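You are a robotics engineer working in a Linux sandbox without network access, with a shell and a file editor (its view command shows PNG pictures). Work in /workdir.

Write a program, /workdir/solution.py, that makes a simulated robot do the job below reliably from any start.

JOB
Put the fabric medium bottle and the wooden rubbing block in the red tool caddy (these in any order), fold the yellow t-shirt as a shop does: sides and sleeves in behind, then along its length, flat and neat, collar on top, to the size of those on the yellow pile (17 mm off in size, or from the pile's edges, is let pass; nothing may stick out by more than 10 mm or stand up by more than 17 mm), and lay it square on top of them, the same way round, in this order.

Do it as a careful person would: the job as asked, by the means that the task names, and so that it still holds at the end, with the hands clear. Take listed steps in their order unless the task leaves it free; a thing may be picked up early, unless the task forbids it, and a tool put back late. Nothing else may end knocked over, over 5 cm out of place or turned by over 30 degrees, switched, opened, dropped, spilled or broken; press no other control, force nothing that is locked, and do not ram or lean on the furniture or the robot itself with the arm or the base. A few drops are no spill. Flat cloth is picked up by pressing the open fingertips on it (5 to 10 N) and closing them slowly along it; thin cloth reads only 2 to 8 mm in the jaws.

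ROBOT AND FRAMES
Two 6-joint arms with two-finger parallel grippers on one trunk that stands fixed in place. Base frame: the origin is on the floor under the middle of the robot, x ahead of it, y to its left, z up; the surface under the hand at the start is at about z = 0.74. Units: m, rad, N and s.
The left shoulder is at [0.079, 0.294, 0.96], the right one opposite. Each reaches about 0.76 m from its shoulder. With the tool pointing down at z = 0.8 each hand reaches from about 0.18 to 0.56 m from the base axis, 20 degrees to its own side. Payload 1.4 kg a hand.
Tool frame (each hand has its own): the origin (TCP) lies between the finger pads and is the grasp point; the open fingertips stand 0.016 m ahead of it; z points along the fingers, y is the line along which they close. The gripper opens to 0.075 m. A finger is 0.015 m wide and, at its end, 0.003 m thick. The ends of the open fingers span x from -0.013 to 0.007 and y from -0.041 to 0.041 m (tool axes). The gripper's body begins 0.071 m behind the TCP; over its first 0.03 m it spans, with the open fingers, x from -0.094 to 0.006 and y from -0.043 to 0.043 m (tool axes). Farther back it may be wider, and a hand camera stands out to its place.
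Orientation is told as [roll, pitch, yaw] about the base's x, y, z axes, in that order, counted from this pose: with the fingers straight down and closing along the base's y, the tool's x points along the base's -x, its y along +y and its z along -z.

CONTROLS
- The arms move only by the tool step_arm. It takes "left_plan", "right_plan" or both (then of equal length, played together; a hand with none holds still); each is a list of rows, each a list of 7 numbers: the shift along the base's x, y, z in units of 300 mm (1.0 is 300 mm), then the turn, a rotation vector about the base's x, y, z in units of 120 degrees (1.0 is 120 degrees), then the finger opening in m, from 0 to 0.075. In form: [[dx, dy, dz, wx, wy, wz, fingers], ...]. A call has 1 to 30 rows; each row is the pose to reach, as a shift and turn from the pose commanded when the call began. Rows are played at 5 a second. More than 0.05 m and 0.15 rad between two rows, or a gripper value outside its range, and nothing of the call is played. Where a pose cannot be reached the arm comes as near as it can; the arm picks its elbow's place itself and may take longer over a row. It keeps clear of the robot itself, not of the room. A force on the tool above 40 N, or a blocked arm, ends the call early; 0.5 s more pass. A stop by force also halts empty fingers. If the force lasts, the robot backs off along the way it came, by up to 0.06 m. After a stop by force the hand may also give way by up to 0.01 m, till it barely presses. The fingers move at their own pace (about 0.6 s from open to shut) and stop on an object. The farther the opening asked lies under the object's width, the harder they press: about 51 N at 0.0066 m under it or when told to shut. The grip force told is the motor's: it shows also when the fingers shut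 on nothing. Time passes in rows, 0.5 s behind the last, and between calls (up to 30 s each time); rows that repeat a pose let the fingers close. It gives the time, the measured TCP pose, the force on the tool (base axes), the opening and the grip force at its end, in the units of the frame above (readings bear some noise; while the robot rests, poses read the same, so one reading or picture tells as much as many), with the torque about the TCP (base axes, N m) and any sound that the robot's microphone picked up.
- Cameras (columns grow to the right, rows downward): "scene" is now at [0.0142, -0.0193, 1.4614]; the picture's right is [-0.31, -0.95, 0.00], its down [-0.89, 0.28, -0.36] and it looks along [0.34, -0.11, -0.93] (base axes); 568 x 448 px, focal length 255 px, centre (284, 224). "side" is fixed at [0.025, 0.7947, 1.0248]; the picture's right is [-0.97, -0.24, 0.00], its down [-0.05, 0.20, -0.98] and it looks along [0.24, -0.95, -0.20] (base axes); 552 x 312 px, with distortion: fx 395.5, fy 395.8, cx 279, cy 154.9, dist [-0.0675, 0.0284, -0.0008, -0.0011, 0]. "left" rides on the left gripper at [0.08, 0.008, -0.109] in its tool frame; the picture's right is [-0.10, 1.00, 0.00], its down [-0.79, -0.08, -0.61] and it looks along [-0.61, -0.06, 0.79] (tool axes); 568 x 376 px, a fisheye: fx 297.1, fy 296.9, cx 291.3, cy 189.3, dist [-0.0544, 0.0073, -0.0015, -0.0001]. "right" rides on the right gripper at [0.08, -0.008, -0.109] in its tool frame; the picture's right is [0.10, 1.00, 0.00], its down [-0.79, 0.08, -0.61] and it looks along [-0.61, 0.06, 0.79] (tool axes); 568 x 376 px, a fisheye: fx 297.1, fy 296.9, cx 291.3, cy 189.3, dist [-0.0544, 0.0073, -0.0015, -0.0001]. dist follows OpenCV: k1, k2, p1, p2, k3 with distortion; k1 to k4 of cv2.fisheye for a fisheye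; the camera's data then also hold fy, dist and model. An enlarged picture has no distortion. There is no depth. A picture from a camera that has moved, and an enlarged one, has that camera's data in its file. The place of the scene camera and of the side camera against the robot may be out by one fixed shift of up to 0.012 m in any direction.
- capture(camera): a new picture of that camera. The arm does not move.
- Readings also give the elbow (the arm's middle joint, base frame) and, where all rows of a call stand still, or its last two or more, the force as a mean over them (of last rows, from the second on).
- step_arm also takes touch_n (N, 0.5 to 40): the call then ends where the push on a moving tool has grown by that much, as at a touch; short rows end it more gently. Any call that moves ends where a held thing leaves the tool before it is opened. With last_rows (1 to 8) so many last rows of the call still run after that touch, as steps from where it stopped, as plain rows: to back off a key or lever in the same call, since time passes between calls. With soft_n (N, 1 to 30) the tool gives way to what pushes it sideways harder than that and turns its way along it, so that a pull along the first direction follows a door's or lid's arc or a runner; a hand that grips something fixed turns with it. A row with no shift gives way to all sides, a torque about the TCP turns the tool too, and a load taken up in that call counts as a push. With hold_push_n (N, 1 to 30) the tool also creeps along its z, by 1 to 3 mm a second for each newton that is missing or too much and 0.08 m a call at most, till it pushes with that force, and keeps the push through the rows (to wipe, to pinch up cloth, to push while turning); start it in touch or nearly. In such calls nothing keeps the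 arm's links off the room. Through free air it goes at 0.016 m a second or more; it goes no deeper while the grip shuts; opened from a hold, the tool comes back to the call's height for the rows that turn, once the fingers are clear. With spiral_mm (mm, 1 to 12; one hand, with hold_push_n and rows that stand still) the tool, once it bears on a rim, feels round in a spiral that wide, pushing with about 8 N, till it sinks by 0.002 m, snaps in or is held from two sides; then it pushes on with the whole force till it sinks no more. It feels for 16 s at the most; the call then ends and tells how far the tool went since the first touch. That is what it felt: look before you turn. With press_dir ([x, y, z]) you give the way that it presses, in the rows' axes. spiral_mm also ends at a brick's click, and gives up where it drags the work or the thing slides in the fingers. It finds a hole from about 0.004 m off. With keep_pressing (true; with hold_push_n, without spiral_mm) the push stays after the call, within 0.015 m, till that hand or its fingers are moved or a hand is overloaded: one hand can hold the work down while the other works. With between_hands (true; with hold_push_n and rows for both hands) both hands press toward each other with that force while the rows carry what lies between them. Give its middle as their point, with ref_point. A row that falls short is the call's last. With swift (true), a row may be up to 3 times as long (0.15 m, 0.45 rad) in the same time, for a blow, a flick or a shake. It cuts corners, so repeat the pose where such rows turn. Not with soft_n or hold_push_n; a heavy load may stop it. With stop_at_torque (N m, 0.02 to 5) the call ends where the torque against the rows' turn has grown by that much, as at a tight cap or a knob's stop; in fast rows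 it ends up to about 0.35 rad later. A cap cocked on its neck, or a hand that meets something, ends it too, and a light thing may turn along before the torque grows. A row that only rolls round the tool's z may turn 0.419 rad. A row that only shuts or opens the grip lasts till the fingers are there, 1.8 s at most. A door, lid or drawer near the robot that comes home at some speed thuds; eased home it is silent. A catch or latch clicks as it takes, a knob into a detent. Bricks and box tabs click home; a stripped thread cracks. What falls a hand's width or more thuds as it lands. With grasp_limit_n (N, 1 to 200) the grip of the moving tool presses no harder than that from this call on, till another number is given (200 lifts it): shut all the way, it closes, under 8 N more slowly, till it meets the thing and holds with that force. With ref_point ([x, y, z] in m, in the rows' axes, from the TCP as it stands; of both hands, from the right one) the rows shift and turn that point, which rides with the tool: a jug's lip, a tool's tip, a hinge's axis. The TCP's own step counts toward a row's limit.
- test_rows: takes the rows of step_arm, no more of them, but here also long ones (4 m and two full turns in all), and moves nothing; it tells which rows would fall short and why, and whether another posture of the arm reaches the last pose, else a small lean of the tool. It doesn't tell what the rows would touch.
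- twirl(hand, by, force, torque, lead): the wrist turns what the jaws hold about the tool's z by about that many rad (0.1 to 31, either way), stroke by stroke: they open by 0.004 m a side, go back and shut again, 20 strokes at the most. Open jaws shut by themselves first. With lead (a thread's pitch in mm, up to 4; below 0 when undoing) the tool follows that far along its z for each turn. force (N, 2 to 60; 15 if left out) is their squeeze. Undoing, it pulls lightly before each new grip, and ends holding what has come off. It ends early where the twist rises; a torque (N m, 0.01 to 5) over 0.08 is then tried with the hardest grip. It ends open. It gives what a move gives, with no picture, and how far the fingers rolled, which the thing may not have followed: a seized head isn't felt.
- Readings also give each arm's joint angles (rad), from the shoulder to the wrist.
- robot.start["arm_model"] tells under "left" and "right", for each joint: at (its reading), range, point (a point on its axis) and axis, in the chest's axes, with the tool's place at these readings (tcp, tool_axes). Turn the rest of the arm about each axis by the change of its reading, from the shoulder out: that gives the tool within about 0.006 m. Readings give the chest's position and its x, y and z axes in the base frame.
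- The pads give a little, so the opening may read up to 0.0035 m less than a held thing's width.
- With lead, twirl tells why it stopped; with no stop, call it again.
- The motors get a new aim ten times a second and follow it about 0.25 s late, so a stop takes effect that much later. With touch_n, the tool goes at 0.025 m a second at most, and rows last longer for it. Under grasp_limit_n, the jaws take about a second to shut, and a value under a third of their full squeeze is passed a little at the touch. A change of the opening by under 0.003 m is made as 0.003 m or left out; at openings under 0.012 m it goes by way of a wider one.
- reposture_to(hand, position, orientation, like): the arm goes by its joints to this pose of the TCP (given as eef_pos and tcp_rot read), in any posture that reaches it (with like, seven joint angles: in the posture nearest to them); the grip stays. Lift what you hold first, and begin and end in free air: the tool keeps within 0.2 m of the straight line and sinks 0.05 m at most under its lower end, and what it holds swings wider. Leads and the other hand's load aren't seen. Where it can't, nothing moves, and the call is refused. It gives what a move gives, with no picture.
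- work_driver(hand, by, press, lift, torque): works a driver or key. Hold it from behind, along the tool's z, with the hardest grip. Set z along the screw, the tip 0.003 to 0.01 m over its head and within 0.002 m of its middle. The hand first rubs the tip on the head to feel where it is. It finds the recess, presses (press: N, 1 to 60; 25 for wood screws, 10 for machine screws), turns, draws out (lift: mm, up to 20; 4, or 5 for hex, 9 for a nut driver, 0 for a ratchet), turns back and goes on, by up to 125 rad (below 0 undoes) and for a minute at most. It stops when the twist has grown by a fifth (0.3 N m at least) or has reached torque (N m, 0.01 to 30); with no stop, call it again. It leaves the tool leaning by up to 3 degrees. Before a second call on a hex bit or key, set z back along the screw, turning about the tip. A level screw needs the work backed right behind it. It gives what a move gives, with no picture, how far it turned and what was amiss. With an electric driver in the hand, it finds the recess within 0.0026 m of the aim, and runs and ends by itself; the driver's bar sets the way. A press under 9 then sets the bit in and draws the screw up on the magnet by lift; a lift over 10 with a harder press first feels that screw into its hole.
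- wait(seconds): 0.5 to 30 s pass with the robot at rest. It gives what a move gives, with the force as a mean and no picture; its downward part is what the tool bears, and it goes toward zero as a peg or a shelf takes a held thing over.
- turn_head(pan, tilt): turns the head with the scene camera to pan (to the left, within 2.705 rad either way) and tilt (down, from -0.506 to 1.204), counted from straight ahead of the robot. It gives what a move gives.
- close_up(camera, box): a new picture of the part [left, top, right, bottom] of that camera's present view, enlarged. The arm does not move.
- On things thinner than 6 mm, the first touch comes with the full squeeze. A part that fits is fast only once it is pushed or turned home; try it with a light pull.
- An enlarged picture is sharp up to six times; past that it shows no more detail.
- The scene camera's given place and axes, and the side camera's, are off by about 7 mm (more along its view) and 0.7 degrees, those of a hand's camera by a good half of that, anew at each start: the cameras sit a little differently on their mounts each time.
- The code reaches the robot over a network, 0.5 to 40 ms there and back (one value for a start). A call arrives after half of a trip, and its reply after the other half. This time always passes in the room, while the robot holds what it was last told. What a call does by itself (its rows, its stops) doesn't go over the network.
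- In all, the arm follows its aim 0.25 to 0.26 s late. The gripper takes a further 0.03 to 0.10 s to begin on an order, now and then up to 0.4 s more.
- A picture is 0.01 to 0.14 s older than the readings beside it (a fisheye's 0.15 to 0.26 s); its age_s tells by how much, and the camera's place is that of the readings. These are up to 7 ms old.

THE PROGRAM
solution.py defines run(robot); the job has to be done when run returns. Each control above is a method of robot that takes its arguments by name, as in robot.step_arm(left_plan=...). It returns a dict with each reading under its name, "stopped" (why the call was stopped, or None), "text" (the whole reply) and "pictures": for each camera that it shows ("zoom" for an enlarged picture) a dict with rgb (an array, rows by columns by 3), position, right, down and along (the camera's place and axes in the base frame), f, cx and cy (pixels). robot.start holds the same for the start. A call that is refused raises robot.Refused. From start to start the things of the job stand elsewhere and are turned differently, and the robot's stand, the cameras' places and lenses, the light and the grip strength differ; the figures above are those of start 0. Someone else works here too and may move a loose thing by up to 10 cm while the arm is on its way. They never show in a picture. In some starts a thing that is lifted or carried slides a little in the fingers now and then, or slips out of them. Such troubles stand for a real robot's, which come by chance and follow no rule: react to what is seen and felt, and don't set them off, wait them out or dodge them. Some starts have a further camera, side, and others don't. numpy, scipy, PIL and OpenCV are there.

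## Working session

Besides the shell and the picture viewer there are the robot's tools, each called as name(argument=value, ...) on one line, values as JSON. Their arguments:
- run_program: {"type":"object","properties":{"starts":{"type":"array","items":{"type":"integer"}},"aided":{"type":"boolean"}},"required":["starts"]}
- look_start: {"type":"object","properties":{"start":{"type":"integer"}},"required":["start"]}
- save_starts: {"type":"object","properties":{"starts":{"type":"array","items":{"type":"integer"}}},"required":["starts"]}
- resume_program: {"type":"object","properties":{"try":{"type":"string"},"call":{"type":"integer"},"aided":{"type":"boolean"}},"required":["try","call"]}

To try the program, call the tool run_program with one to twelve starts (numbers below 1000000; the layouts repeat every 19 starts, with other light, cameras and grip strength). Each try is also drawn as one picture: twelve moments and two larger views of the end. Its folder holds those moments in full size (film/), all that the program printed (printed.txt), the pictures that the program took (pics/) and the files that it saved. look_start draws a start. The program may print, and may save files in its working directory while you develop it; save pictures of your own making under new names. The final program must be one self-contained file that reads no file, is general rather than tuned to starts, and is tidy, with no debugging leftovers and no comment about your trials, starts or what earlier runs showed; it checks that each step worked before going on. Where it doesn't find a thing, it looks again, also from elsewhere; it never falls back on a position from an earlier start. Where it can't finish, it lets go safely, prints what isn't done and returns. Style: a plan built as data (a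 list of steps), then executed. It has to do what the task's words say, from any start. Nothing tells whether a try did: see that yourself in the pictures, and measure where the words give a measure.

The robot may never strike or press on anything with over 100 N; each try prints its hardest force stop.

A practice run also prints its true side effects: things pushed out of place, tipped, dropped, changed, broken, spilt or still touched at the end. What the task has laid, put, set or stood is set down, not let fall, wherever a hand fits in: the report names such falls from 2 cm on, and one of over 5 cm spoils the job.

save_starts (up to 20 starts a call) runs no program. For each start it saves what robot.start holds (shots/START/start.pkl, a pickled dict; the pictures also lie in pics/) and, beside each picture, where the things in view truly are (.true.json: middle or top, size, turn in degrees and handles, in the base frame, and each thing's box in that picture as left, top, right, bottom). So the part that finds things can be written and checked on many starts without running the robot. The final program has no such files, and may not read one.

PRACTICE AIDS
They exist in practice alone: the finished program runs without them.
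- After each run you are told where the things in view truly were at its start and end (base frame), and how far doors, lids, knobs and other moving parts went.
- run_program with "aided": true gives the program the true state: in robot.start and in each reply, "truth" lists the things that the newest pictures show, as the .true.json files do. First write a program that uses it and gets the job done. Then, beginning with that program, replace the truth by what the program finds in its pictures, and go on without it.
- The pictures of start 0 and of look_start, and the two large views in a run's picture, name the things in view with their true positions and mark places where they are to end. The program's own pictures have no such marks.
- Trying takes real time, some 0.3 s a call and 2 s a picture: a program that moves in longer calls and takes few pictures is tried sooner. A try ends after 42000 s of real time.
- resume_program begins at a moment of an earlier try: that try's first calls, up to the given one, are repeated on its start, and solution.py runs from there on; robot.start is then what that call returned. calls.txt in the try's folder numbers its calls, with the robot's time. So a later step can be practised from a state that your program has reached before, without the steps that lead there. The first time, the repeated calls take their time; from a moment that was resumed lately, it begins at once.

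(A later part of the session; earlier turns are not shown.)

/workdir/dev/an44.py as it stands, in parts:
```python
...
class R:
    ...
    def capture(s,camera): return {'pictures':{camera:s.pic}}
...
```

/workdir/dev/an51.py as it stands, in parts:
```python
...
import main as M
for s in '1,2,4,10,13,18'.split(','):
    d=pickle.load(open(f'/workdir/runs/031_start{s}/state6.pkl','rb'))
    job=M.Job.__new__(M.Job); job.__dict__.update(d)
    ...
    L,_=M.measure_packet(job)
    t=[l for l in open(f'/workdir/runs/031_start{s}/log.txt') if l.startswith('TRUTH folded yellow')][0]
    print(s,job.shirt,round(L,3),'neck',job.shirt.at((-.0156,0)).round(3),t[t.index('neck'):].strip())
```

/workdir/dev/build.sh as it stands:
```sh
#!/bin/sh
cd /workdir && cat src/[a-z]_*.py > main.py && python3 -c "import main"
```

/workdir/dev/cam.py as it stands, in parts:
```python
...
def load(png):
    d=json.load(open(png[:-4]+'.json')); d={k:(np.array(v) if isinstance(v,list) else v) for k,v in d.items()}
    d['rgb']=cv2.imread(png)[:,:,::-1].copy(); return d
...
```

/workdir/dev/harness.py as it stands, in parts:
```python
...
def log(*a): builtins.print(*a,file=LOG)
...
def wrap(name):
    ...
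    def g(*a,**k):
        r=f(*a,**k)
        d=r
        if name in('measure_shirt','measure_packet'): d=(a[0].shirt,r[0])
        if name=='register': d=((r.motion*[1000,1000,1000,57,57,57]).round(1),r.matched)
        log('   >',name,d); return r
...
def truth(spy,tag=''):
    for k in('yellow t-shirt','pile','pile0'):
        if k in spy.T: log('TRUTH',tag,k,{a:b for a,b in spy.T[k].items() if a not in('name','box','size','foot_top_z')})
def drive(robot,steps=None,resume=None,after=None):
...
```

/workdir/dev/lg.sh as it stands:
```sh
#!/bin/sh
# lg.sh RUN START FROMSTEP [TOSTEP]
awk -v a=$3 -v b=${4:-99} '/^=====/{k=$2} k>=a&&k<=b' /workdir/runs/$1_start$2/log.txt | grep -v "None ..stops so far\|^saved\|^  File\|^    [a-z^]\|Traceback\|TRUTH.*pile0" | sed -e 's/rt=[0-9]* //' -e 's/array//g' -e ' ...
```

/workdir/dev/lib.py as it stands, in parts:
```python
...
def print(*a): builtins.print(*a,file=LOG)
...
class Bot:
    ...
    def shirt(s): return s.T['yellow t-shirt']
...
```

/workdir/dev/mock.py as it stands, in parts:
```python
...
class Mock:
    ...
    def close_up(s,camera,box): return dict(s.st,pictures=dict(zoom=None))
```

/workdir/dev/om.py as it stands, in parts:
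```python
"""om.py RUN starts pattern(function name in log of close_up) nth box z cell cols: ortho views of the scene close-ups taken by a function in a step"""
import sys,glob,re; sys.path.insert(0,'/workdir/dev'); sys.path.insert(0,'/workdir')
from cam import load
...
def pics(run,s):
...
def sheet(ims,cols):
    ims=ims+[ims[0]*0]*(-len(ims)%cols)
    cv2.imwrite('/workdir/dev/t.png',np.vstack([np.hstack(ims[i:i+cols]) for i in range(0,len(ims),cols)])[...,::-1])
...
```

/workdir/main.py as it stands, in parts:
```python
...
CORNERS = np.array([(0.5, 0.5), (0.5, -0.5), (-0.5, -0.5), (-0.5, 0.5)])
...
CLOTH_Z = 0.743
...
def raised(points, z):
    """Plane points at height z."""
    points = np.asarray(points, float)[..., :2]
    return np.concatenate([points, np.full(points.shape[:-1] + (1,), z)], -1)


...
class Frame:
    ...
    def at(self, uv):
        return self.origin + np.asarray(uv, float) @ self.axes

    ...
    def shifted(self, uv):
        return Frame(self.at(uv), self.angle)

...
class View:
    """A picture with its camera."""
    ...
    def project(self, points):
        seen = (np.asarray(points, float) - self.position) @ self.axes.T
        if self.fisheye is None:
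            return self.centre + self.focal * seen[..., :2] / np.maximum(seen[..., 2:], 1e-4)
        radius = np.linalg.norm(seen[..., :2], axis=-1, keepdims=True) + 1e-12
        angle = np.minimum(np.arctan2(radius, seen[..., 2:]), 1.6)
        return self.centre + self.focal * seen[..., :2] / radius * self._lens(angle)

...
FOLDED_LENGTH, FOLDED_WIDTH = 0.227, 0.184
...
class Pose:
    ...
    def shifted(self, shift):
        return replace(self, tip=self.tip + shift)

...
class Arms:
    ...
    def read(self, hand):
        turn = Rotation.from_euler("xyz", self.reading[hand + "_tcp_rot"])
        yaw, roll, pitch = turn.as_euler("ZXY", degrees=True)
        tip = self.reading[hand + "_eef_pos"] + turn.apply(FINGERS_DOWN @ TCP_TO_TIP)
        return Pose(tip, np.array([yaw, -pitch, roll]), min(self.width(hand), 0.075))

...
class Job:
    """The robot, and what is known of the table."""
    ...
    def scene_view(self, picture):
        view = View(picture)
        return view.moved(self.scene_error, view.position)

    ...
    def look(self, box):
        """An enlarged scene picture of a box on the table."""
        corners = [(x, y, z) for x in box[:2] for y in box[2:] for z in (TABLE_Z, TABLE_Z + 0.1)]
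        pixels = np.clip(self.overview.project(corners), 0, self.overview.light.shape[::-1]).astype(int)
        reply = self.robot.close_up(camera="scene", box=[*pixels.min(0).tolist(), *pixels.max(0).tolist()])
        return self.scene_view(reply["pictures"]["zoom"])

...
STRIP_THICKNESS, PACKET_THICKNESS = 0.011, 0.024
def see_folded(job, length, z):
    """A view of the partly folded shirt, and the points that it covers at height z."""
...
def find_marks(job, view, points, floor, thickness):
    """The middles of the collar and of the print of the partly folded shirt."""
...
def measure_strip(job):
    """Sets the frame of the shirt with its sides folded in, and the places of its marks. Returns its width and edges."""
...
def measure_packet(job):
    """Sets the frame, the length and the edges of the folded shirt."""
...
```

```bash
cd /workdir; cat > dev/an62.py <<'EOF'
import sys,pickle; sys.path[:0]=['/workdir/dev','/workdir']
from om import *
import main as M
np.set_printoptions(precision=4,suppress=True,linewidth=190)
ims=[]
def mark(im,box,cell,pts,c):
    for x,y in np.atleast_2d(pts)[:,:2]: cv2.circle(im,(int((box[3]-y)/cell),int((box[1]-x)/cell)),2,c,-1)
for s in '1,2,4,10,13,18'.split(','):
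    d=pickle.load(open(f'/workdir/runs/031_start{s}/state5.pkl','rb'))
    job=M.Job.__new__(M.Job); job.__dict__.update(d)
    P=pics('031',s)
    f=[p for p,e in P if e[0]=='6' and e[3:]==('close_up','scene')][0]
    job.look=lambda box: job.scene_view(load(f))
    s0=job.shirt
    w,_=M.measure_strip(job)
    t=[l for l in open(f'/workdir/runs/031_start{s}/log.txt') if l.startswith('TRUTH strip yellow')][0]
    print(s,s0,job.shirt,round(w,3),job.marks.ravel(),'neck',job.shirt.at((-.0156,0)).round(3),t[t.index('neck'):].strip())
    d=pickle.load(open(f'/workdir/runs/031_start{s}/state6.pkl','rb'))
    job.shirt=d['shirt']
    f=[p for p,e in P if e[0]=='7' and e[3:]==('close_up','scene')][0]
    M.measure_packet(job)
    t=[l for l in open(f'/workdir/runs/031_start{s}/log.txt') if l.startswith('TRUTH folded yellow')][0]
    print('   ',d['shirt'],job.shirt,round(job.packet_length,3),len(job.packet_edges),'neck',job.shirt.at((-.0156,0)).round(3),t[t.index('neck'):].strip())
EOF
python3 dev/an62.py; W=200 dev/lg.sh 033 10 7 | grep -v "register\|approach\|touch_down" | head -90
```

```text
===== 7 slide the shirt outward
#151 look<shirt_points close_up
 > measure_packet (Frame(origin=([ 0.4692, -0.0954]), angle=-6.133470636442013), np.float64(0.2330881501463441))
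#153 t=165.4 move<slide n=16 R p=[ 0.3482 -0.0881 0.7918] e=[-2 -5 2] lean=[-6 32 -1] F=[-0.7, -0.1, 2.1] w=0.0747 g=0.0
#154 t=166.1 slide<push_shirt_out n=1 R p=[ 0.3466 -0.0911 0.7674] e=[-3 -8 0] lean=[-7 31 3] F=[-0.1, -0.9, 2.8] w=0.0747 g=0.0
#158 t=172.7 slide<push_shirt_out n=13 R p=[ 0.6157 -0.0716 0.7566] e=[9 2 6] lean=[-4 35 6] F=[-8.4, -2.2, 7.2] w=0.0747 g=0.1
#159 t=173.4 slide<push_shirt_out n=1 R p=[ 0.6141 -0.0723 0.7571] e=[15 5 6] lean=[-3 36 7] F=[7.4, 5.5, 5.3] w=0.0747 g=0.1
#160 t=174.2 slide<push_shirt_out n=1 R p=[ 0.6105 -0.0744 0.7565] e=[18 7 6] lean=[-3 36 7] F=[6.9, 4.9, 4.8] w=0.0747 g=0.0
#161 t=175.9 slide<push_shirt_out n=6 R p=[ 0.6133 -0.0745 0.7922] e=[ 3 0 -8] lean=[-3 33 6] F=[8.2, 3.8, -2.8] w=0.0747 g=0.1
#163 t=179.6 move<park n=15 R p=[ 0.4213 -0.4247 1.2779] e=[ 1 -5 -2] lean=[-16 81 0] F=[-1.0, 0.5, -3.5] w=0.0447 g=0.2
#164 t=180.3 park<slide reposture_to {'hand': 'right', 'position': [0.400699964719932, -0.4090491111985561, 1.2970386481178457], 'orientation': [1.942890293094024e-16, -1.3962634015954636, -0.26179938
#165 look<shirt_points close_up
 > measure_packet (Frame(origin=([ 0.7345, -0.0742]), angle=-4.293436466551043), np.float64(0.2371421455707094))
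HOOK pushed
#166 push_shirt_out capture
#167 push_shirt_out close_up
#168 t=181.7 push_shirt_out wait {'seconds': 0.5}
TRUTH pushed yellow t-shirt {'centre': [0.601, -0.062, 0.753], 'corners': [[0.502, -0.153, 0.76], [0.705, -0.156, 0.747], [0.712, 0.039, 0.749], [0.513, 0.035, 0.752]], 'top_z': 0.78, 'own_corners': [
errors {'left': ([ 11.5, -10.4, -1.2, 0.5, -0.4, 0.5, 2.8, -0.4, -0.6]), 'right': ([10. , -1. , -0.3, -0.1, 0.1, 0. , 3.7, 2.3, 0.2])}
TRUTH (last seen) yellow t-shirt {'centre': [0.601, -0.062, 0.753], 'corners': [[0.502, -0.153, 0.76], [0.705, -0.156, 0.747], [0.712, 0.039, 0.749], [0.513, 0.035, 0.752]], 'top_z': 0.78, 'own_corner
===== 8 draw the pile within reach of both hands
#169 look<see_print close_up
 > see_pile Frame(origin=([ 0.3682, -0.5466]), angle=np.float64(-5.881347968416577))
#171 t=185.9 move<slide n=14 R p=[ 0.3679 -0.5444 0.8199] e=[0 2 2] lean=[-6 0 1] F=[-0.4, 0.9, 1.9] w=0.0747 g=0.0
#172 t=186.6 slide<fetch_pile n=1 R p=[ 0.3657 -0.5434 0.7972] e=[-3 3 2] lean=[-6 0 0] F=[0.3, -0.2, 2.1] w=0.0747 g=0.0
#176 t=193.8 slide<fetch_pile n=15 R p=[ 0.3291 -0.2796 0.779 ] e=[ -9 -15 6] lean=[-2 -2 -4] F=[3.3, -7.0, 15.3] w=0.0741 g=0.0
#177 t=196.8 slide<fetch_pile n=12 R p=[ 0.3549 -0.0467 0.7808] e=[ -8 -15 6] lean=[-2 -1 -3] F=[-3.4, -7.3, 10.4] w=0.0744 g=0.0
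#178 t=198.5 slide<fetch_pile n=6 R p=[ 0.3561 -0.0456 0.8194] e=[ 1 1 -5] lean=[-4 0 0] F=[1.3, -0.4, -2.9] w=0.0747 g=0.0
#180 t=202.2 move<park n=15 R p=[ 0.4143 -0.4202 1.2714] e=[-6 0 -9] lean=[-17 78 0] F=[-2.2, 0.6, -5.1] w=0.0447 g=0.1
#181 t=202.9 park<slide reposture_to {'hand': 'right', 'position': [0.400699964719932, -0.4090491111985559, 1.2970386481178457], 'orientation': [1.942890293094024e-16, -1.3962634015954636, -0.26179938
#182 look<see_print close_up
 > see_pile Frame(origin=([ 0.3496, -0.052 ]), angle=np.float64(-0.6884868774175947))
errors {'left': ([ 11.5, -10.4, -1.2, 0.5, -0.4, 0.5, 2.8, -0.4, -0.6]), 'right': ([10. , -1. , -0.3, -0.1, 0.1, 0. , 3.7, 2.3, 0.2])}
TRUTH (last seen) yellow t-shirt {'centre': [0.601, -0.062, 0.753], 'corners': [[0.502, -0.153, 0.76], [0.705, -0.156, 0.747], [0.712, 0.039, 0.749], [0.513, 0.035, 0.752]], 'top_z': 0.78, 'own_corner
TRUTH (last seen) pile {'centre': [0.352, -0.051, 0.771], 'yaw': -90.0, 'tilt': 0}
===== 9 lay the shirt on the pile
#185 sight<home_in capture
#186 sight<home_in capture
#189 t=210.6 press_on<pinch n=2 L p=[ 0.5318 -0.0028 0.7606] e=[-2 0 3] lean=[-98 38 3] F=[-1.4, 0.5, 3.8] w=0.0453 g=0.1
#189 t=210.6 press_on<pinch n=2 R p=[ 0.5118 -0.1131 0.7594] e=[-5 0 3] lean=[78 36 -2] F=[-1.1, -0.1, 3.3] w=0.0447 g=0.0
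#192 sight<pinch capture
#193 sight<pinch capture
misses {'left': ([ 0.0065, -0.0007, 0. ]), 'right': ([-0.002 , 0.0015, 0. ])}
#194 t=214.0 pinch<pinch_across n=1 L p=[ 0.5368 -0.005 0.7683] e=[ 3 -2 -5] lean=[-98 39 4] F=[1.0, -1.0, -3.7] w=0.0453 g=0.2
#194 t=214.0 pinch<pinch_across n=1 R p=[ 0.5197 -0.1106 0.772 ] e=[ 3 2 -1] lean=[78 37 -4] F=[0.1, -0.6, -3.0] w=0.0447 g=0.0
#197 t=215.9 press_on<pinch n=2 L p=[ 0.5242 -0.0017 0.7565] e=[-3 0 -1] lean=[-99 38 3] F=[3.2, -1.0, 1.5] w=0.0453 g=0.1
#197 t=215.9 press_on<pinch n=2 R p=[ 0.514 -0.1153 0.7587] e=[-5 -1 2] lean=[78 36 -1] F=[-0.6, -0.1, 3.7] w=0.0447 g=0.1
#201 sight<pinch capture
#202 sight<pinch capture
misses {'left': ([ 0.0017, -0.0017, 0. ]), 'right': ([ 0.0003, -0.0003, 0. ])}
held {'left': ([-0.2038, 0.0497]), 'right': ([-0.207 , -0.0532])}
HOOK pinched
#203 t=225.2 grip<pinch n=1 L p=[ 0.535 -0.0094 0.7507] e=[ 6 -7 6] lean=[-99 40 6] F=[-5.2, 2.3, 8.5] w=0.0078 g=21.6
#203 t=225.2 grip<pinch n=1 R p=[ 0.5242 -0.1117 0.7485] e=[5 3 6] lean=[78 37 -3] F=[-5.8, -2.1, 8.7] w=0.0054 g=57.0
#204 lay_on_pile close_up
#205 t=226.3 lay_on_pile wait {'seconds': 0.5}
TRUTH pinched yellow t-shirt {'centre': [0.601, -0.063, 0.752], 'corners': [[0.511, -0.148, 0.753], [0.702, -0.158, 0.748], [0.709, 0.037, 0.749], [0.531, 0.029, 0.746]], 'top_z': 0.777, 'own_corners'
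TRUTH pinched pile {'centre': [0.352, -0.051, 0.771], 'yaw': -90.0, 'tilt': 0}
HOOK over
#207 t=228.9 move<carry_cloth n=10 L p=[ 0.4202 -0.0008 0.8137] e=[-3 0 -6] lean=[-99 38 14] F=[5.4, -1.9, -2.5] w=0.0078 g=20.7
#207 t=228.9 move<carry_cloth n=10 R p=[ 0.4129 -0.1078 0.8159] e=[-6 0 -4] lean=[ 79 36 -14] F=[5.6, 1.2, -1.6] w=0.0054 g=56.8
#208 lay_on_pile close_up
#209 t=230.0 lay_on_pile wait {'seconds': 0.5}
TRUTH over yellow t-shirt {'centre': [0.486, -0.055, 0.775], 'corners': [[0.403, -0.144, 0.817], [0.585, -0.148, 0.747], [0.591, 0.045, 0.748], [0.419, 0.039, 0.809]], 'top_z': 0.837, 'own_corners': [
TRUTH over pile {'centre': [0.352, -0.051, 0.771], 'yaw': -90.0, 'tilt': 0}
#211 t=232.5 move<carry_cloth n=9 L p=[ 0.2866 -0.0014 0.793 ] e=[ 4 -2 -3] lean=[-99 38 16] F=[4.6, -2.3, -0.4] w=0.0078 g=21.0
#211 t=232.5 move<carry_cloth n=9 R p=[ 0.277 -0.1053 0.7943] e=[-2 1 -2] lean=[ 79 36 -14] F=[3.9, 1.5, -0.7] w=0.0054 g=57.0
HOOK laid
#212 t=233.2 settle<lay_on_pile n=1 L p=[ 0.2848 -0.0018 0.7954] e=[ 4 -4 -3] lean=[-98 38 16] F=[5.5, -3.9, -2.5] w=0.0078 g=20.6
#213 lay_on_pile close_up
#214 look<lay_on_pile close_up
#215 t=234.3 lay_on_pile wait {'seconds': 0.5}
TRUTH laid yellow t-shirt {'centre': [0.365, -0.056, 0.792], 'corners': [[0.266, -0.141, 0.804], [0.46, -0.151, 0.799], [0.466, 0.045, 0.787], [0.283, 0.041, 0.791]], 'top_z': 0.819, 'own_corners': [[
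TRUTH laid pile {'centre': [0.343, -0.049, 0.771], 'yaw': -92.0, 'tilt': 0}
#217 t=235.6 move<let_go n=1 L p=[ 0.275 -0.0001 0.7952] e=[ 3 -2 -3] lean=[-98 38 15] F=[3.2, -2.6, -2.0] w=0.0237 g=0.4
#217 t=235.6 move<let_go n=1 R p=[ 0.2699 -0.1078 0.7939] e=[-1 -2 -2] lean=[ 79 36 -15] F=[4.0, 1.6, 0.3] w=0.0243 g=0.1
#219 t=236.6 move<let_go n=2 L p=[ 0.2674 -0.0022 0.825 ] e=[ 3 -4 -3] lean=[-98 39 16] F=[1.0, -0.1, -3.6] w=0.0237 g=0.1
#219 t=236.6 move<let_go n=2 R p=[ 0.2662 -0.1019 0.8274] e=[4 4 1] lean=[ 78 37 -16] F=[1.0, 0.1, -3.9] w=0.0243 g=0.1
#221 t=241.6 move<park n=20 L p=[0.3788 0.4172 1.1126] e=[-1 -3 -7] lean=[14 59 0] F=[-3.0, -2.1, -4.4] w=0.0447 g=0.0
#221 t=241.6 move<park n=20 R p=[ 0.4191 -0.418 1.2762] e=[-1 2 -4] lean=[-14 79 0] F=[1.0, -0.6, 3.6] w=0.0453 g=0.1
#222 t=242.3 park<let_go reposture_to {'hand': 'left', 'position': [0.3694569773202035, 0.42507844726179933, 1.141042014217312], 'orientation': [-2.7755575615628914e-17, -1.0471975511965974, 0.2617993
#223 t=243.1 park<let_go reposture_to {'hand': 'right', 'position': [0.4022156756699225, -0.41039456798336943, 1.3004769520452057], 'orientation': [1.942890293094024e-16, -1.3962634015954636, -0.26179
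HOOK done
#224 lay_on_pile close_up
#225 look<lay_on_pile close_up
#226 t=244.2 lay_on_pile wait {'seconds': 0.5}
TRUTH done yellow t-shirt {'centre': [0.363, -0.055, 0.792], 'corners': [[0.268, 0.037, 0.799], [0.26, -0.148, 0.792], [0.461, -0.148, 0.799], [0.463, 0.047, 0.787]], 'top_z': 0.819, 'own_corners': [[
TRUTH done pile {'centre': [0.343, -0.049, 0.771], 'yaw': -92.0, 'tilt': 0}
errors {'left': ([ 7.5, -10.3, -6.3, 0.7, -0.6, 0.3, 3. , -0.6, -0.2]), 'right': ([ 9. , -1.4, -4. , -0. , 0. , -0.1, 3.9, 2. , 0.4])}
TRUTH (last seen) yellow t-shirt {'centre': [0.363, -0.055, 0.792], 'corners': [[0.268, 0.037, 0.799], [0.26, -0.148, 0.792], [0.461, -0.148, 0.799], [0.463, 0.047, 0.787]], 'top_z': 0.819, 'own_corneTraceback (most recent call last):
  File "/workdir/dev/an62.py", line 16, in <module>
    t=[l for l in open(f'/workdir/runs/031_start{s}/log.txt') if l.startswith('TRUTH strip yellow')][0]
      ~~~~~~~~~~~~~~~~~~~~~~~~~~~~~~~~~~~~~~~~~~~~~~~~~~~~~~~~~~~~~~~~~~~~~~~~~~~~~~~~~~~~~~~~~~~~~~^^^
IndexError: list index out of range
```

```bash
cd /workdir; sed -i "s/l.startswith('TRUTH strip yellow')\]\[0\]/l.startswith('TRUTH (last seen) yellow')][5]/" dev/an62.py; python3 dev/an62.py; grep "TRUTH.*yellow" runs/033_start10/log.txt | tail -3
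```

```text
1 Frame(origin=array([ 0.6803, -0.1109]), angle=-5.0) Frame(origin=array([ 0.683 , -0.1269]), angle=np.float64(-7.141528145463163)) 0.194 [-0.0006  0.0149 -0.1712  0.0269] neck [ 0.667 -0.125] neck': [0.678, -0.112, 0.742]}
    Frame(origin=array([ 0.4748, -0.1008]), angle=np.float64(-7.123935464584211)) Frame(origin=array([ 0.4784, -0.1123]), angle=-10.207091476483285) 0.24 890 neck [ 0.463 -0.11 ] neck': [0.475, -0.095, 0.742]}
2 Frame(origin=array([ 0.6943, -0.1192]), angle=-5.0) Frame(origin=array([ 0.6921, -0.1204]), angle=np.float64(-6.343627609450114)) 0.179 [-0.0002  0.0089 -0.1609  0.0117] neck [ 0.677 -0.119] neck': [0.679, -0.107, 0.742]}
    Frame(origin=array([ 0.4842, -0.0973]), angle=np.float64(-6.374635087738719)) Frame(origin=array([ 0.4836, -0.1236]), angle=-13.944813503899134) 0.239 820 neck [ 0.469 -0.12 ] neck': [0.468, -0.108, 0.742]}
4 Frame(origin=array([ 0.6953, -0.1109]), angle=-5.0) Frame(origin=array([ 0.706 , -0.1079]), angle=np.float64(-5.440145081474867)) 0.167 [ 0.     -0.0038 -0.1646  0.0068] neck [ 0.69  -0.106] neck': [0.698, -0.104, 0.742]}
    Frame(origin=array([ 0.4974, -0.0881]), angle=np.float64(-5.443320230687014)) Frame(origin=array([ 0.495 , -0.1011]), angle=-9.751491548838352) 0.246 743 neck [ 0.48  -0.098] neck': [0.484, -0.094, 0.742]}
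10 Frame(origin=array([ 0.6803, -0.1109]), angle=-5.0) Frame(origin=array([ 0.6749, -0.1234]), angle=np.float64(-6.760147666151842)) 0.19 [-0.0002  0.0079 -0.1688  0.0208] neck [ 0.659 -0.122] neck': [0.665, -0.11, 0.742]}
    Frame(origin=array([ 0.4674, -0.0988]), angle=np.float64(-6.7638894494491275)) Frame(origin=array([ 0.4688, -0.103 ]), angle=-7.218130988862403) 0.233 911 neck [ 0.453 -0.101] neck': [0.457, -0.091, 0.742]}
13 Frame(origin=array([ 0.6953, -0.1109]), angle=-5.0) Frame(origin=array([ 0.6932, -0.1037]), angle=np.float64(-4.269164116150046)) 0.165 [-0.0001 -0.0052 -0.1618  0.0134] neck [ 0.678 -0.103] neck': [0.683, -0.106, 0.742]}
    Frame(origin=array([ 0.4849, -0.0882]), angle=np.float64(-4.3091871432044675)) Frame(origin=array([ 0.4785, -0.0935]), angle=-5.048405562474966) 0.236 740 neck [ 0.463 -0.092] neck': [0.466, -0.094, 0.742]}
18 Frame(origin=array([ 0.6803, -0.1109]), angle=-5.0) Frame(origin=array([ 0.6847, -0.1135]), angle=np.float64(-5.791999376457477)) 0.184 [-0.0001  0.007  -0.1653  0.0215] neck [ 0.669 -0.112] neck': [0.676, -0.105, 0.742]}
    Frame(origin=array([ 0.4768, -0.0925]), angle=np.float64(-5.807118421762196)) Frame(origin=array([ 0.4744, -0.0872]), angle=-3.221177041754143) 0.235 868 neck [ 0.459 -0.086] neck': [0.461, -0.079, 0.742]}
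TRUTH laid yellow t-shirt {'centre': [0.365, -0.056, 0.792], 'corners': [[0.266, -0.141, 0.804], [0.46, -0.151, 0.799], [0.466, 0.045, 0.787], [0.283, 0.041, 0.791]], 'top_z': 0.819, 'own_corners': [[0.455, -0.019, 0.791], [0.457, -0.102, 0.79], [0.419, -0.049, 0.787], [0.417, -0.086, 0.796]], 'lies_open': 0.28, 'neck': [0.475, -0.066, 0.78]}
TRUTH done yellow t-shirt {'centre': [0.363, -0.055, 0.792], 'corners': [[0.268, 0.037, 0.799], [0.26, -0.148, 0.792], [0.461, -0.148, 0.799], [0.463, 0.047, 0.787]], 'top_z': 0.819, 'own_corners': [[0.452, -0.017, 0.791], [0.456, -0.1, 0.79], [0.417, -0.047, 0.787], [0.416, -0.085, 0.795]], 'lies_open': 0.3, 'neck': [0.473, -0.062, 0.779]}
TRUTH (last seen) yellow t-shirt {'centre': [0.363, -0.055, 0.792], 'corners': [[0.268, 0.037, 0.799], [0.26, -0.148, 0.792], [0.461, -0.148, 0.799], [0.463, 0.047, 0.787]], 'top_z': 0.819, 'own_corners': [[0.452, -0.017, 0.791], [0.456, -0.1, 0.79], [0.417, -0.047, 0.787], [0.416, -0.085, 0.795]], 'lies_open': 0.3, 'neck': [0.473, -0.062, 0.779]}
```

```bash
cd /workdir; cat > dev/an63.py <<'EOF'
import sys,pickle; sys.path[:0]=['/workdir/dev','/workdir']
from om import *
import main as M
np.set_printoptions(precision=4,suppress=True,linewidth=190)
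ims=[]
def mark(im,box,cell,pts,c,r=3):
    for x,y in np.atleast_2d(pts)[:,:2]: cv2.circle(im,(int((box[3]-y)/cell),int((box[1]-x)/cell)),r,c,-1)
for s in '1,2,4,10,13,18'.split(','):
    d=pickle.load(open(f'/workdir/runs/031_start{s}/state5.pkl','rb'))
    job=M.Job.__new__(M.Job); job.__dict__.update(d)
    P=pics('031',s)
    f=[p for p,e in P if e[0]=='6' and e[3:]==('close_up','scene')][0]
    job.look=lambda box: job.scene_view(load(f))
    w,_=M.measure_strip(job)
    d=pickle.load(open(f'/workdir/runs/031_start{s}/state6.pkl','rb'))
    job.shirt=d['shirt']
    f=[p for p,e in P if e[0]=='7' and e[3:]==('close_up','scene')][0]
    M.measure_packet(job)
    box,cell=(.2,.53,-.24,.05),.0006
    v=job.look(None)
    g=np.stack(np.meshgrid(np.arange(box[1],box[0],-cell),np.arange(box[3],box[2],-cell),indexing='ij'),-1)
    px=(v.project(raised(g,.753))-.5).astype(np.float32)
    im=cv2.remap(np.ascontiguousarray(load(f)['rgb']),px[...,0],px[...,1],cv2.INTER_LINEAR)
    view, points = see_folded(job, FOLDED_LENGTH, CLOTH_Z + 0.4 * PACKET_THICKNESS)
    mark(im,box,cell,find_marks(job, view, points, CLOTH_Z, PACKET_THICKNESS),(255,0,0))
    c=job.shirt.shifted((-job.packet_length/2,0)).at(CORNERS*[job.packet_length,.184])
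    for a,b in zip(c,np.roll(c,1,0)): mark(im,box,cell,np.linspace(a,b,40),(255,255,255),1)
    ims.append(im)
sheet(ims,3)
EOF
python3 dev/an63.py
```

```text
(no output)
```

View /workdir/dev/t.png

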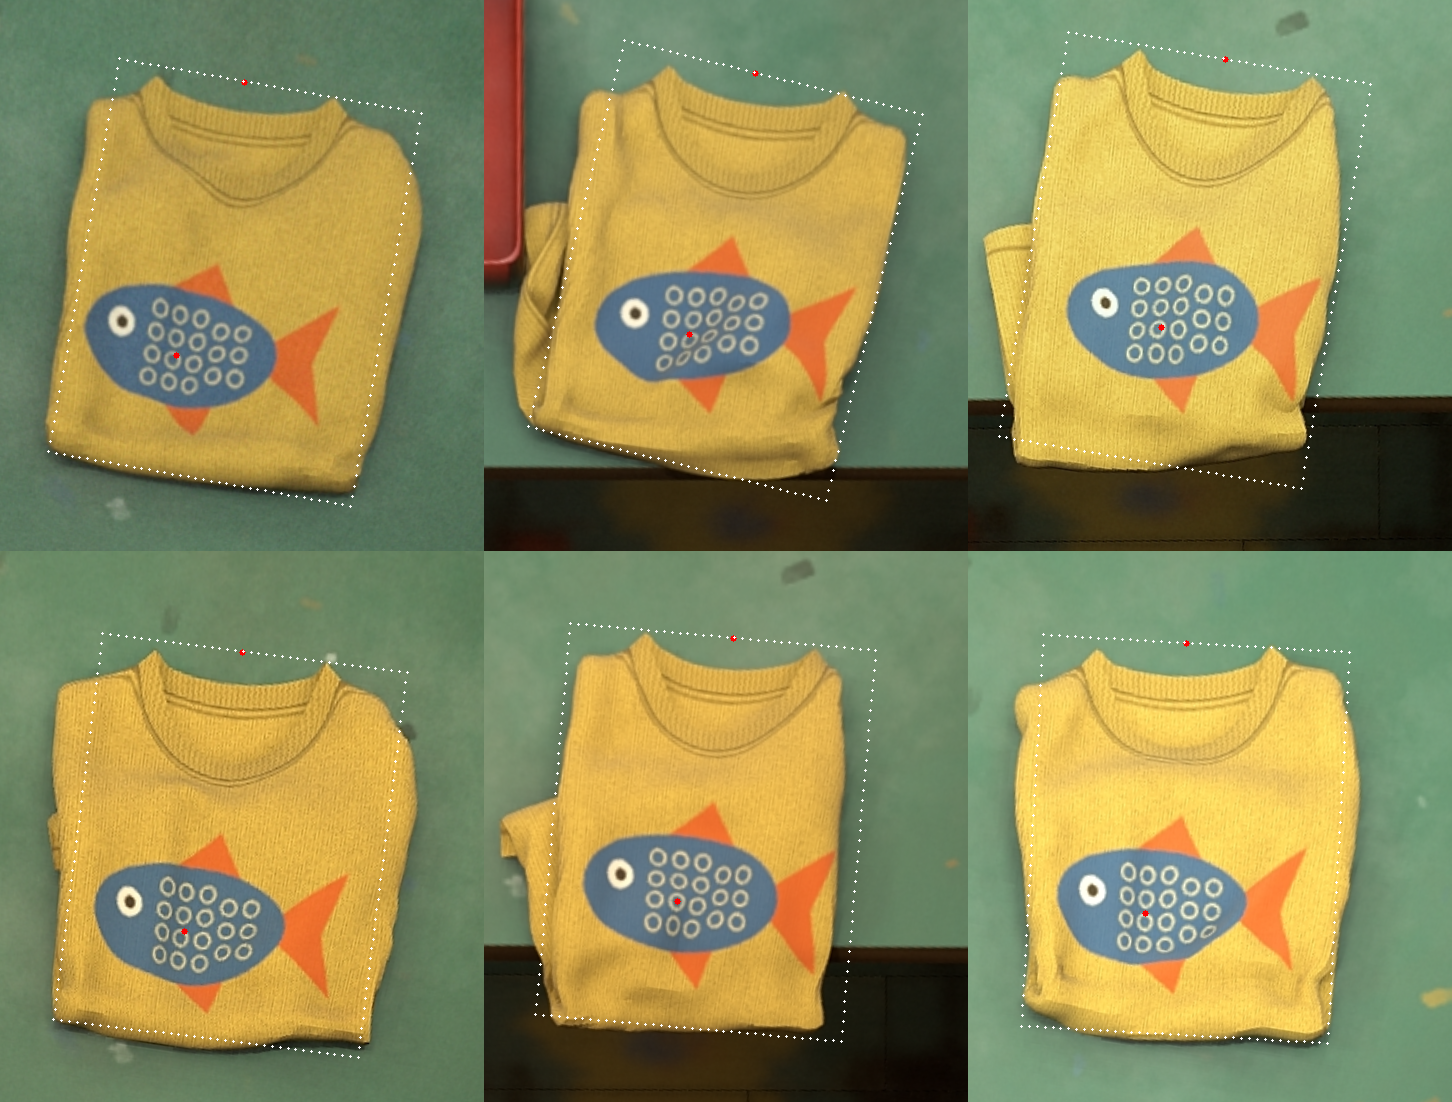

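```bash
cd /workdir; for k in $(ls shots | sort -n); do ls shots/$k/pics | grep -q side && echo -n "$k "; done; echo
python3 - <<'EOF'
p='dev/harness.py'; s=open(p).read()
s=s.replace("        if name in('measure_shirt','measure_packet'): d=(a[0].shirt,r[0])\n","        if name=='measure_packet': d=(a[0].shirt,round(a[0].packet_length,4))\n")
open(p,'w').write(s)
EOF
cat > solution.py <<'EOF'
import sys; sys.path.insert(0,'/workdir/dev')
from harness import *
def side(spy,pts):
    if 'sv' not in spy.__dict__:
        try: spy.sv=M.View(spy.capture(camera='side')['pictures']['side'])
        except spy.Refused: spy.sv=None
    if spy.sv is None: return
    px=spy.sv.project(np.array(pts)); lo=np.maximum(px.min(0),0).astype(int); hi=np.minimum(px.max(0),(552,312)).astype(int)
    spy.close_up(camera='side',box=[*lo.tolist(),*hi.tolist()])
def hook(job,tag):
    spy=job.robot; log('HOOK',tag)
    if tag=='reversal': side(spy,[(.2,-.09,.72),(.75,-.09,.72),(.2,-.09,1.0)]); job.look((.17,.75,-.35,.1)); spy.capture(camera='left')
    elif tag=='strip': side(spy,[(.2,-.04,.72),(.75,-.04,.72),(.2,-.2,.85)])
    else:
        x,y=job.pile.origin if tag in('laid','done','home') else job.shirt.at((-.115,0))
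        side(spy,[(x-.16,y+.1,.73),(x+.16,y+.1,.73),(x-.16,y-.1,.88),(x+.16,y-.1,.88)])
        if tag in('done',): job.look((x-.17,x+.17,y-.17,y+.17))
    spy.wait(seconds=.5); truth(spy,tag)
M.Job.hook=hook
def run(robot):
    drive(robot)
EOF
cp solution.py dev/sol034.py; sh dev/build.sh
```

```text
0 1 2 3 4 5 6 7 8 9 10 11 12 13 14 15 16 17 18 
```

run_program(starts=[10,2,4,18,9,12], aided=true)

```text
start 10: the program ran to its end; ended at 267 s after 244 calls; force stops 0; side effects: tee pile was pushed out of place; picture: runs/034_start10/film.png
truly, at the start (base frame, m): fabric medium bottle middle [0.328, 0.014, 0.79], turned -85.0 degrees; tool caddy top [0.398, 0.195, 0.744], turned -90.0 degrees; wooden rubbing block middle [0.43, 0.013, 0.757], turned -71.0 degrees; yellow t-shirt middle [0.474, -0.19, 0.742], its own corners (two of the hem, then the upper outer ends) [[0.243, -0.023, 0.742], [0.243, -0.356, 0.742], [0.589, -0.442, 0.743], [0.589, 0.062, 0.743]], the middle of its top edge [0.677, -0.19, 0.742], 100% lying open; red tool caddy middle [0.398, 0.195, 0.76], turned -90.0 degrees; folded yellow t-shirt middle [0.368, -0.542, 0.771], turned -95.0 degrees; folded yellow t-shirt middle [0.378, -0.544, 0.75], turned -98.0 degrees
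truly, at the end (base frame, m): fabric medium bottle middle [0.356, 0.208, 0.794], turned -62.0 degrees; tool caddy top [0.398, 0.195, 0.744], turned -90.0 degrees; wooden rubbing block middle [0.449, 0.201, 0.761], turned -77.0 degrees; yellow t-shirt middle [0.329, -0.077, 0.789], its own corners (two of the hem, then the upper outer ends) [[0.393, -0.012, 0.772], [0.413, -0.065, 0.767], [0.371, -0.003, 0.784], [0.374, -0.113, 0.798]], the middle of its top edge [0.426, -0.076, 0.746], 25% lying open; red tool caddy middle [0.398, 0.195, 0.76], turned -90.0 degrees
FAILED at 9 Trouble('an arm finds no clear way')

start 2: the program ran to its end; ended at 282 s after 244 calls; force stops 0; side effects: tee pile was pushed out of place; picture: runs/034_start2/film.png
truly, at the start (base frame, m): fabric medium bottle middle [0.3, -0.044, 0.79], turned -109.0 degrees; tool caddy top [0.448, 0.095, 0.744], turned -90.0 degrees; wooden rubbing block middle [0.458, -0.025, 0.757], turned -112.0 degrees; yellow t-shirt middle [0.524, -0.29, 0.742], its own corners (two of the hem, then the upper outer ends) [[0.293, -0.123, 0.742], [0.293, -0.456, 0.742], [0.639, -0.542, 0.743], [0.639, -0.038, 0.743]], the middle of its top edge [0.727, -0.29, 0.742], 100% lying open; red tool caddy middle [0.448, 0.095, 0.76], turned -90.0 degrees
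truly, at the end (base frame, m): fabric medium bottle middle [0.418, 0.11, 0.794], turned -80.0 degrees; tool caddy top [0.448, 0.095, 0.744], turned -90.0 degrees; wooden rubbing block middle [0.496, 0.103, 0.761], turned -78.0 degrees; yellow t-shirt middle [0.327, -0.13, 0.793], its own corners (two of the hem, then the upper outer ends) [[0.434, -0.112, 0.797], [0.435, -0.171, 0.792], [0.364, -0.091, 0.793], [0.382, -0.169, 0.795]], the middle of its top edge [0.423, -0.129, 0.793], 27% lying open; title plaque middle [0.568, 0.575, 0.767], turned -90.0 degrees
FAILED at 9 Trouble('an arm finds no clear way')

start 4: the program ran to its end; ended at 242 s after 221 calls; force stops 0; side effects: tee pile was pushed out of place; picture: runs/034_start4/film.png
truly, at the start (base frame, m): fabric medium bottle middle [0.442, 0.109, 0.79], turned -67.0 degrees; tool caddy top [0.498, 0.245, 0.744], turned -90.0 degrees; wooden rubbing block middle [0.563, 0.14, 0.757], turned -83.0 degrees; yellow t-shirt middle [0.574, -0.14, 0.742], its own corners (two of the hem, then the upper outer ends) [[0.343, 0.027, 0.742], [0.343, -0.306, 0.742], [0.689, -0.392, 0.743], [0.689, 0.113, 0.743]], the middle of its top edge [0.777, -0.14, 0.742], 100% lying open; red tool caddy middle [0.498, 0.245, 0.76], turned -90.0 degrees
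truly, at the end (base frame, m): fabric medium bottle middle [0.458, 0.255, 0.794], turned -56.0 degrees; tool caddy top [0.498, 0.245, 0.744], turned -90.0 degrees; wooden rubbing block middle [0.541, 0.251, 0.761], turned -76.0 degrees; yellow t-shirt middle [0.334, -0.065, 0.794], its own corners (two of the hem, then the upper outer ends) [[0.42, -0.022, 0.791], [0.43, -0.076, 0.79], [0.37, 0.018, 0.793], [0.368, -0.127, 0.795]], the middle of its top edge [0.447, -0.081, 0.784], 26% lying open; red tool caddy middle [0.498, 0.245, 0.76], turned -90.0 degrees
FAILED at 9 Trouble('an arm finds no clear way')

start 18: the program ran to its end; ended at 380 s after 317 calls; force stops 0; side effects: none; picture: runs/034_start18/film.png
truly, at the start (base frame, m): fabric medium bottle middle [0.271, 0.187, 0.79], turned -87.0 degrees; tool caddy top [0.348, 0.295, 0.744], turned -90.0 degrees; wooden rubbing block middle [0.315, 0.126, 0.757], turned -94.0 degrees; yellow t-shirt middle [0.424, -0.09, 0.742], its own corners (two of the hem, then the upper outer ends) [[0.193, 0.077, 0.742], [0.193, -0.256, 0.742], [0.539, -0.342, 0.743], [0.539, 0.162, 0.743]], the middle of its top edge [0.627, -0.09, 0.742], 100% lying open; red tool caddy middle [0.348, 0.295, 0.76], turned -90.0 degrees
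truly, at the end (base frame, m): fabric medium bottle middle [0.292, 0.309, 0.794], turned -27.0 degrees; tool caddy top [0.348, 0.295, 0.744], turned -90.0 degrees; wooden rubbing block middle [0.38, 0.306, 0.761], turned -76.0 degrees; yellow t-shirt middle [0.346, -0.473, 0.791], its own corners (two of the hem, then the upper outer ends) [[0.448, -0.444, 0.791], [0.447, -0.556, 0.788], [0.396, -0.413, 0.791], [0.395, -0.513, 0.791]], the middle of its top edge [0.45, -0.5, 0.789], 29% lying open; red tool caddy middle [0.348, 0.295, 0.76], turned -90.0 degrees
FAILED at 10 Trouble('the pile is not back in its place')

start 9: the program ran to its end; ended at 307 s after 271 calls; force stops 0; side effects: none; picture: runs/034_start9/film.png
truly, at the start (base frame, m): fabric medium bottle middle [0.438, 0.046, 0.79], turned -65.0 degrees; tool caddy top [0.498, 0.195, 0.744], turned -90.0 degrees; wooden rubbing block middle [0.526, 0.044, 0.757], turned -95.0 degrees; yellow t-shirt middle [0.574, -0.19, 0.742], its own corners (two of the hem, then the upper outer ends) [[0.343, -0.023, 0.742], [0.343, -0.356, 0.742], [0.689, -0.442, 0.743], [0.689, 0.063, 0.743]], the middle of its top edge [0.777, -0.19, 0.742], 100% lying open; red tool caddy middle [0.498, 0.195, 0.76], turned -90.0 degrees
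truly, at the end (base frame, m): fabric medium bottle middle [0.453, 0.206, 0.794], turned -51.0 degrees; tool caddy top [0.498, 0.195, 0.744], turned -90.0 degrees; wooden rubbing block middle [0.524, 0.203, 0.761], turned -80.0 degrees; yellow t-shirt middle [0.466, -0.581, 0.793], its own corners (two of the hem, then the upper outer ends) [[0.55, -0.523, 0.787], [0.551, -0.617, 0.791], [0.513, -0.506, 0.794], [0.514, -0.639, 0.796]], the middle of its top edge [0.586, -0.596, 0.783], 29% lying open

start 12: the program ran to its end; ended at 372 s after 339 calls; force stops 4, the hardest at 62 N; side effects: tee pile was pushed out of place; picture: runs/034_start12/film.png
truly, at the start (base frame, m): fabric medium bottle middle [0.248, 0.003, 0.79], turned -98.0 degrees; tool caddy top [0.348, 0.145, 0.744], turned -90.0 degrees; wooden rubbing block middle [0.365, -0.035, 0.757], turned -79.0 degrees; yellow t-shirt middle [0.424, -0.24, 0.742], its own corners (two of the hem, then the upper outer ends) [[0.193, -0.073, 0.742], [0.193, -0.406, 0.742], [0.539, -0.492, 0.743], [0.539, 0.012, 0.743]], the middle of its top edge [0.627, -0.24, 0.742], 100% lying open; red tool caddy middle [0.348, 0.145, 0.76], turned -90.0 degrees
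truly, at the end (base frame, m): fabric medium bottle middle [0.296, 0.151, 0.794], turned -68.0 degrees; tool caddy top [0.348, 0.145, 0.744], turned -90.0 degrees; wooden rubbing block middle [0.398, 0.138, 0.761], turned -78.0 degrees; yellow t-shirt middle [0.315, -0.556, 0.793], its own corners (two of the hem, then the upper outer ends) [[0.404, -0.513, 0.787], [0.411, -0.601, 0.783], [0.381, -0.496, 0.794], [0.358, -0.595, 0.801]], the middle of its top edge [0.424, -0.577, 0.783], 28% lying open; flank fin middle [0.528, 0.574, 0.771], turned -90.0 degrees; title plaque middle [0.468, 0.625, 0.767], turned -90.0 degrees
FAILED at 10 Trouble('the pile is not back in its place')
```

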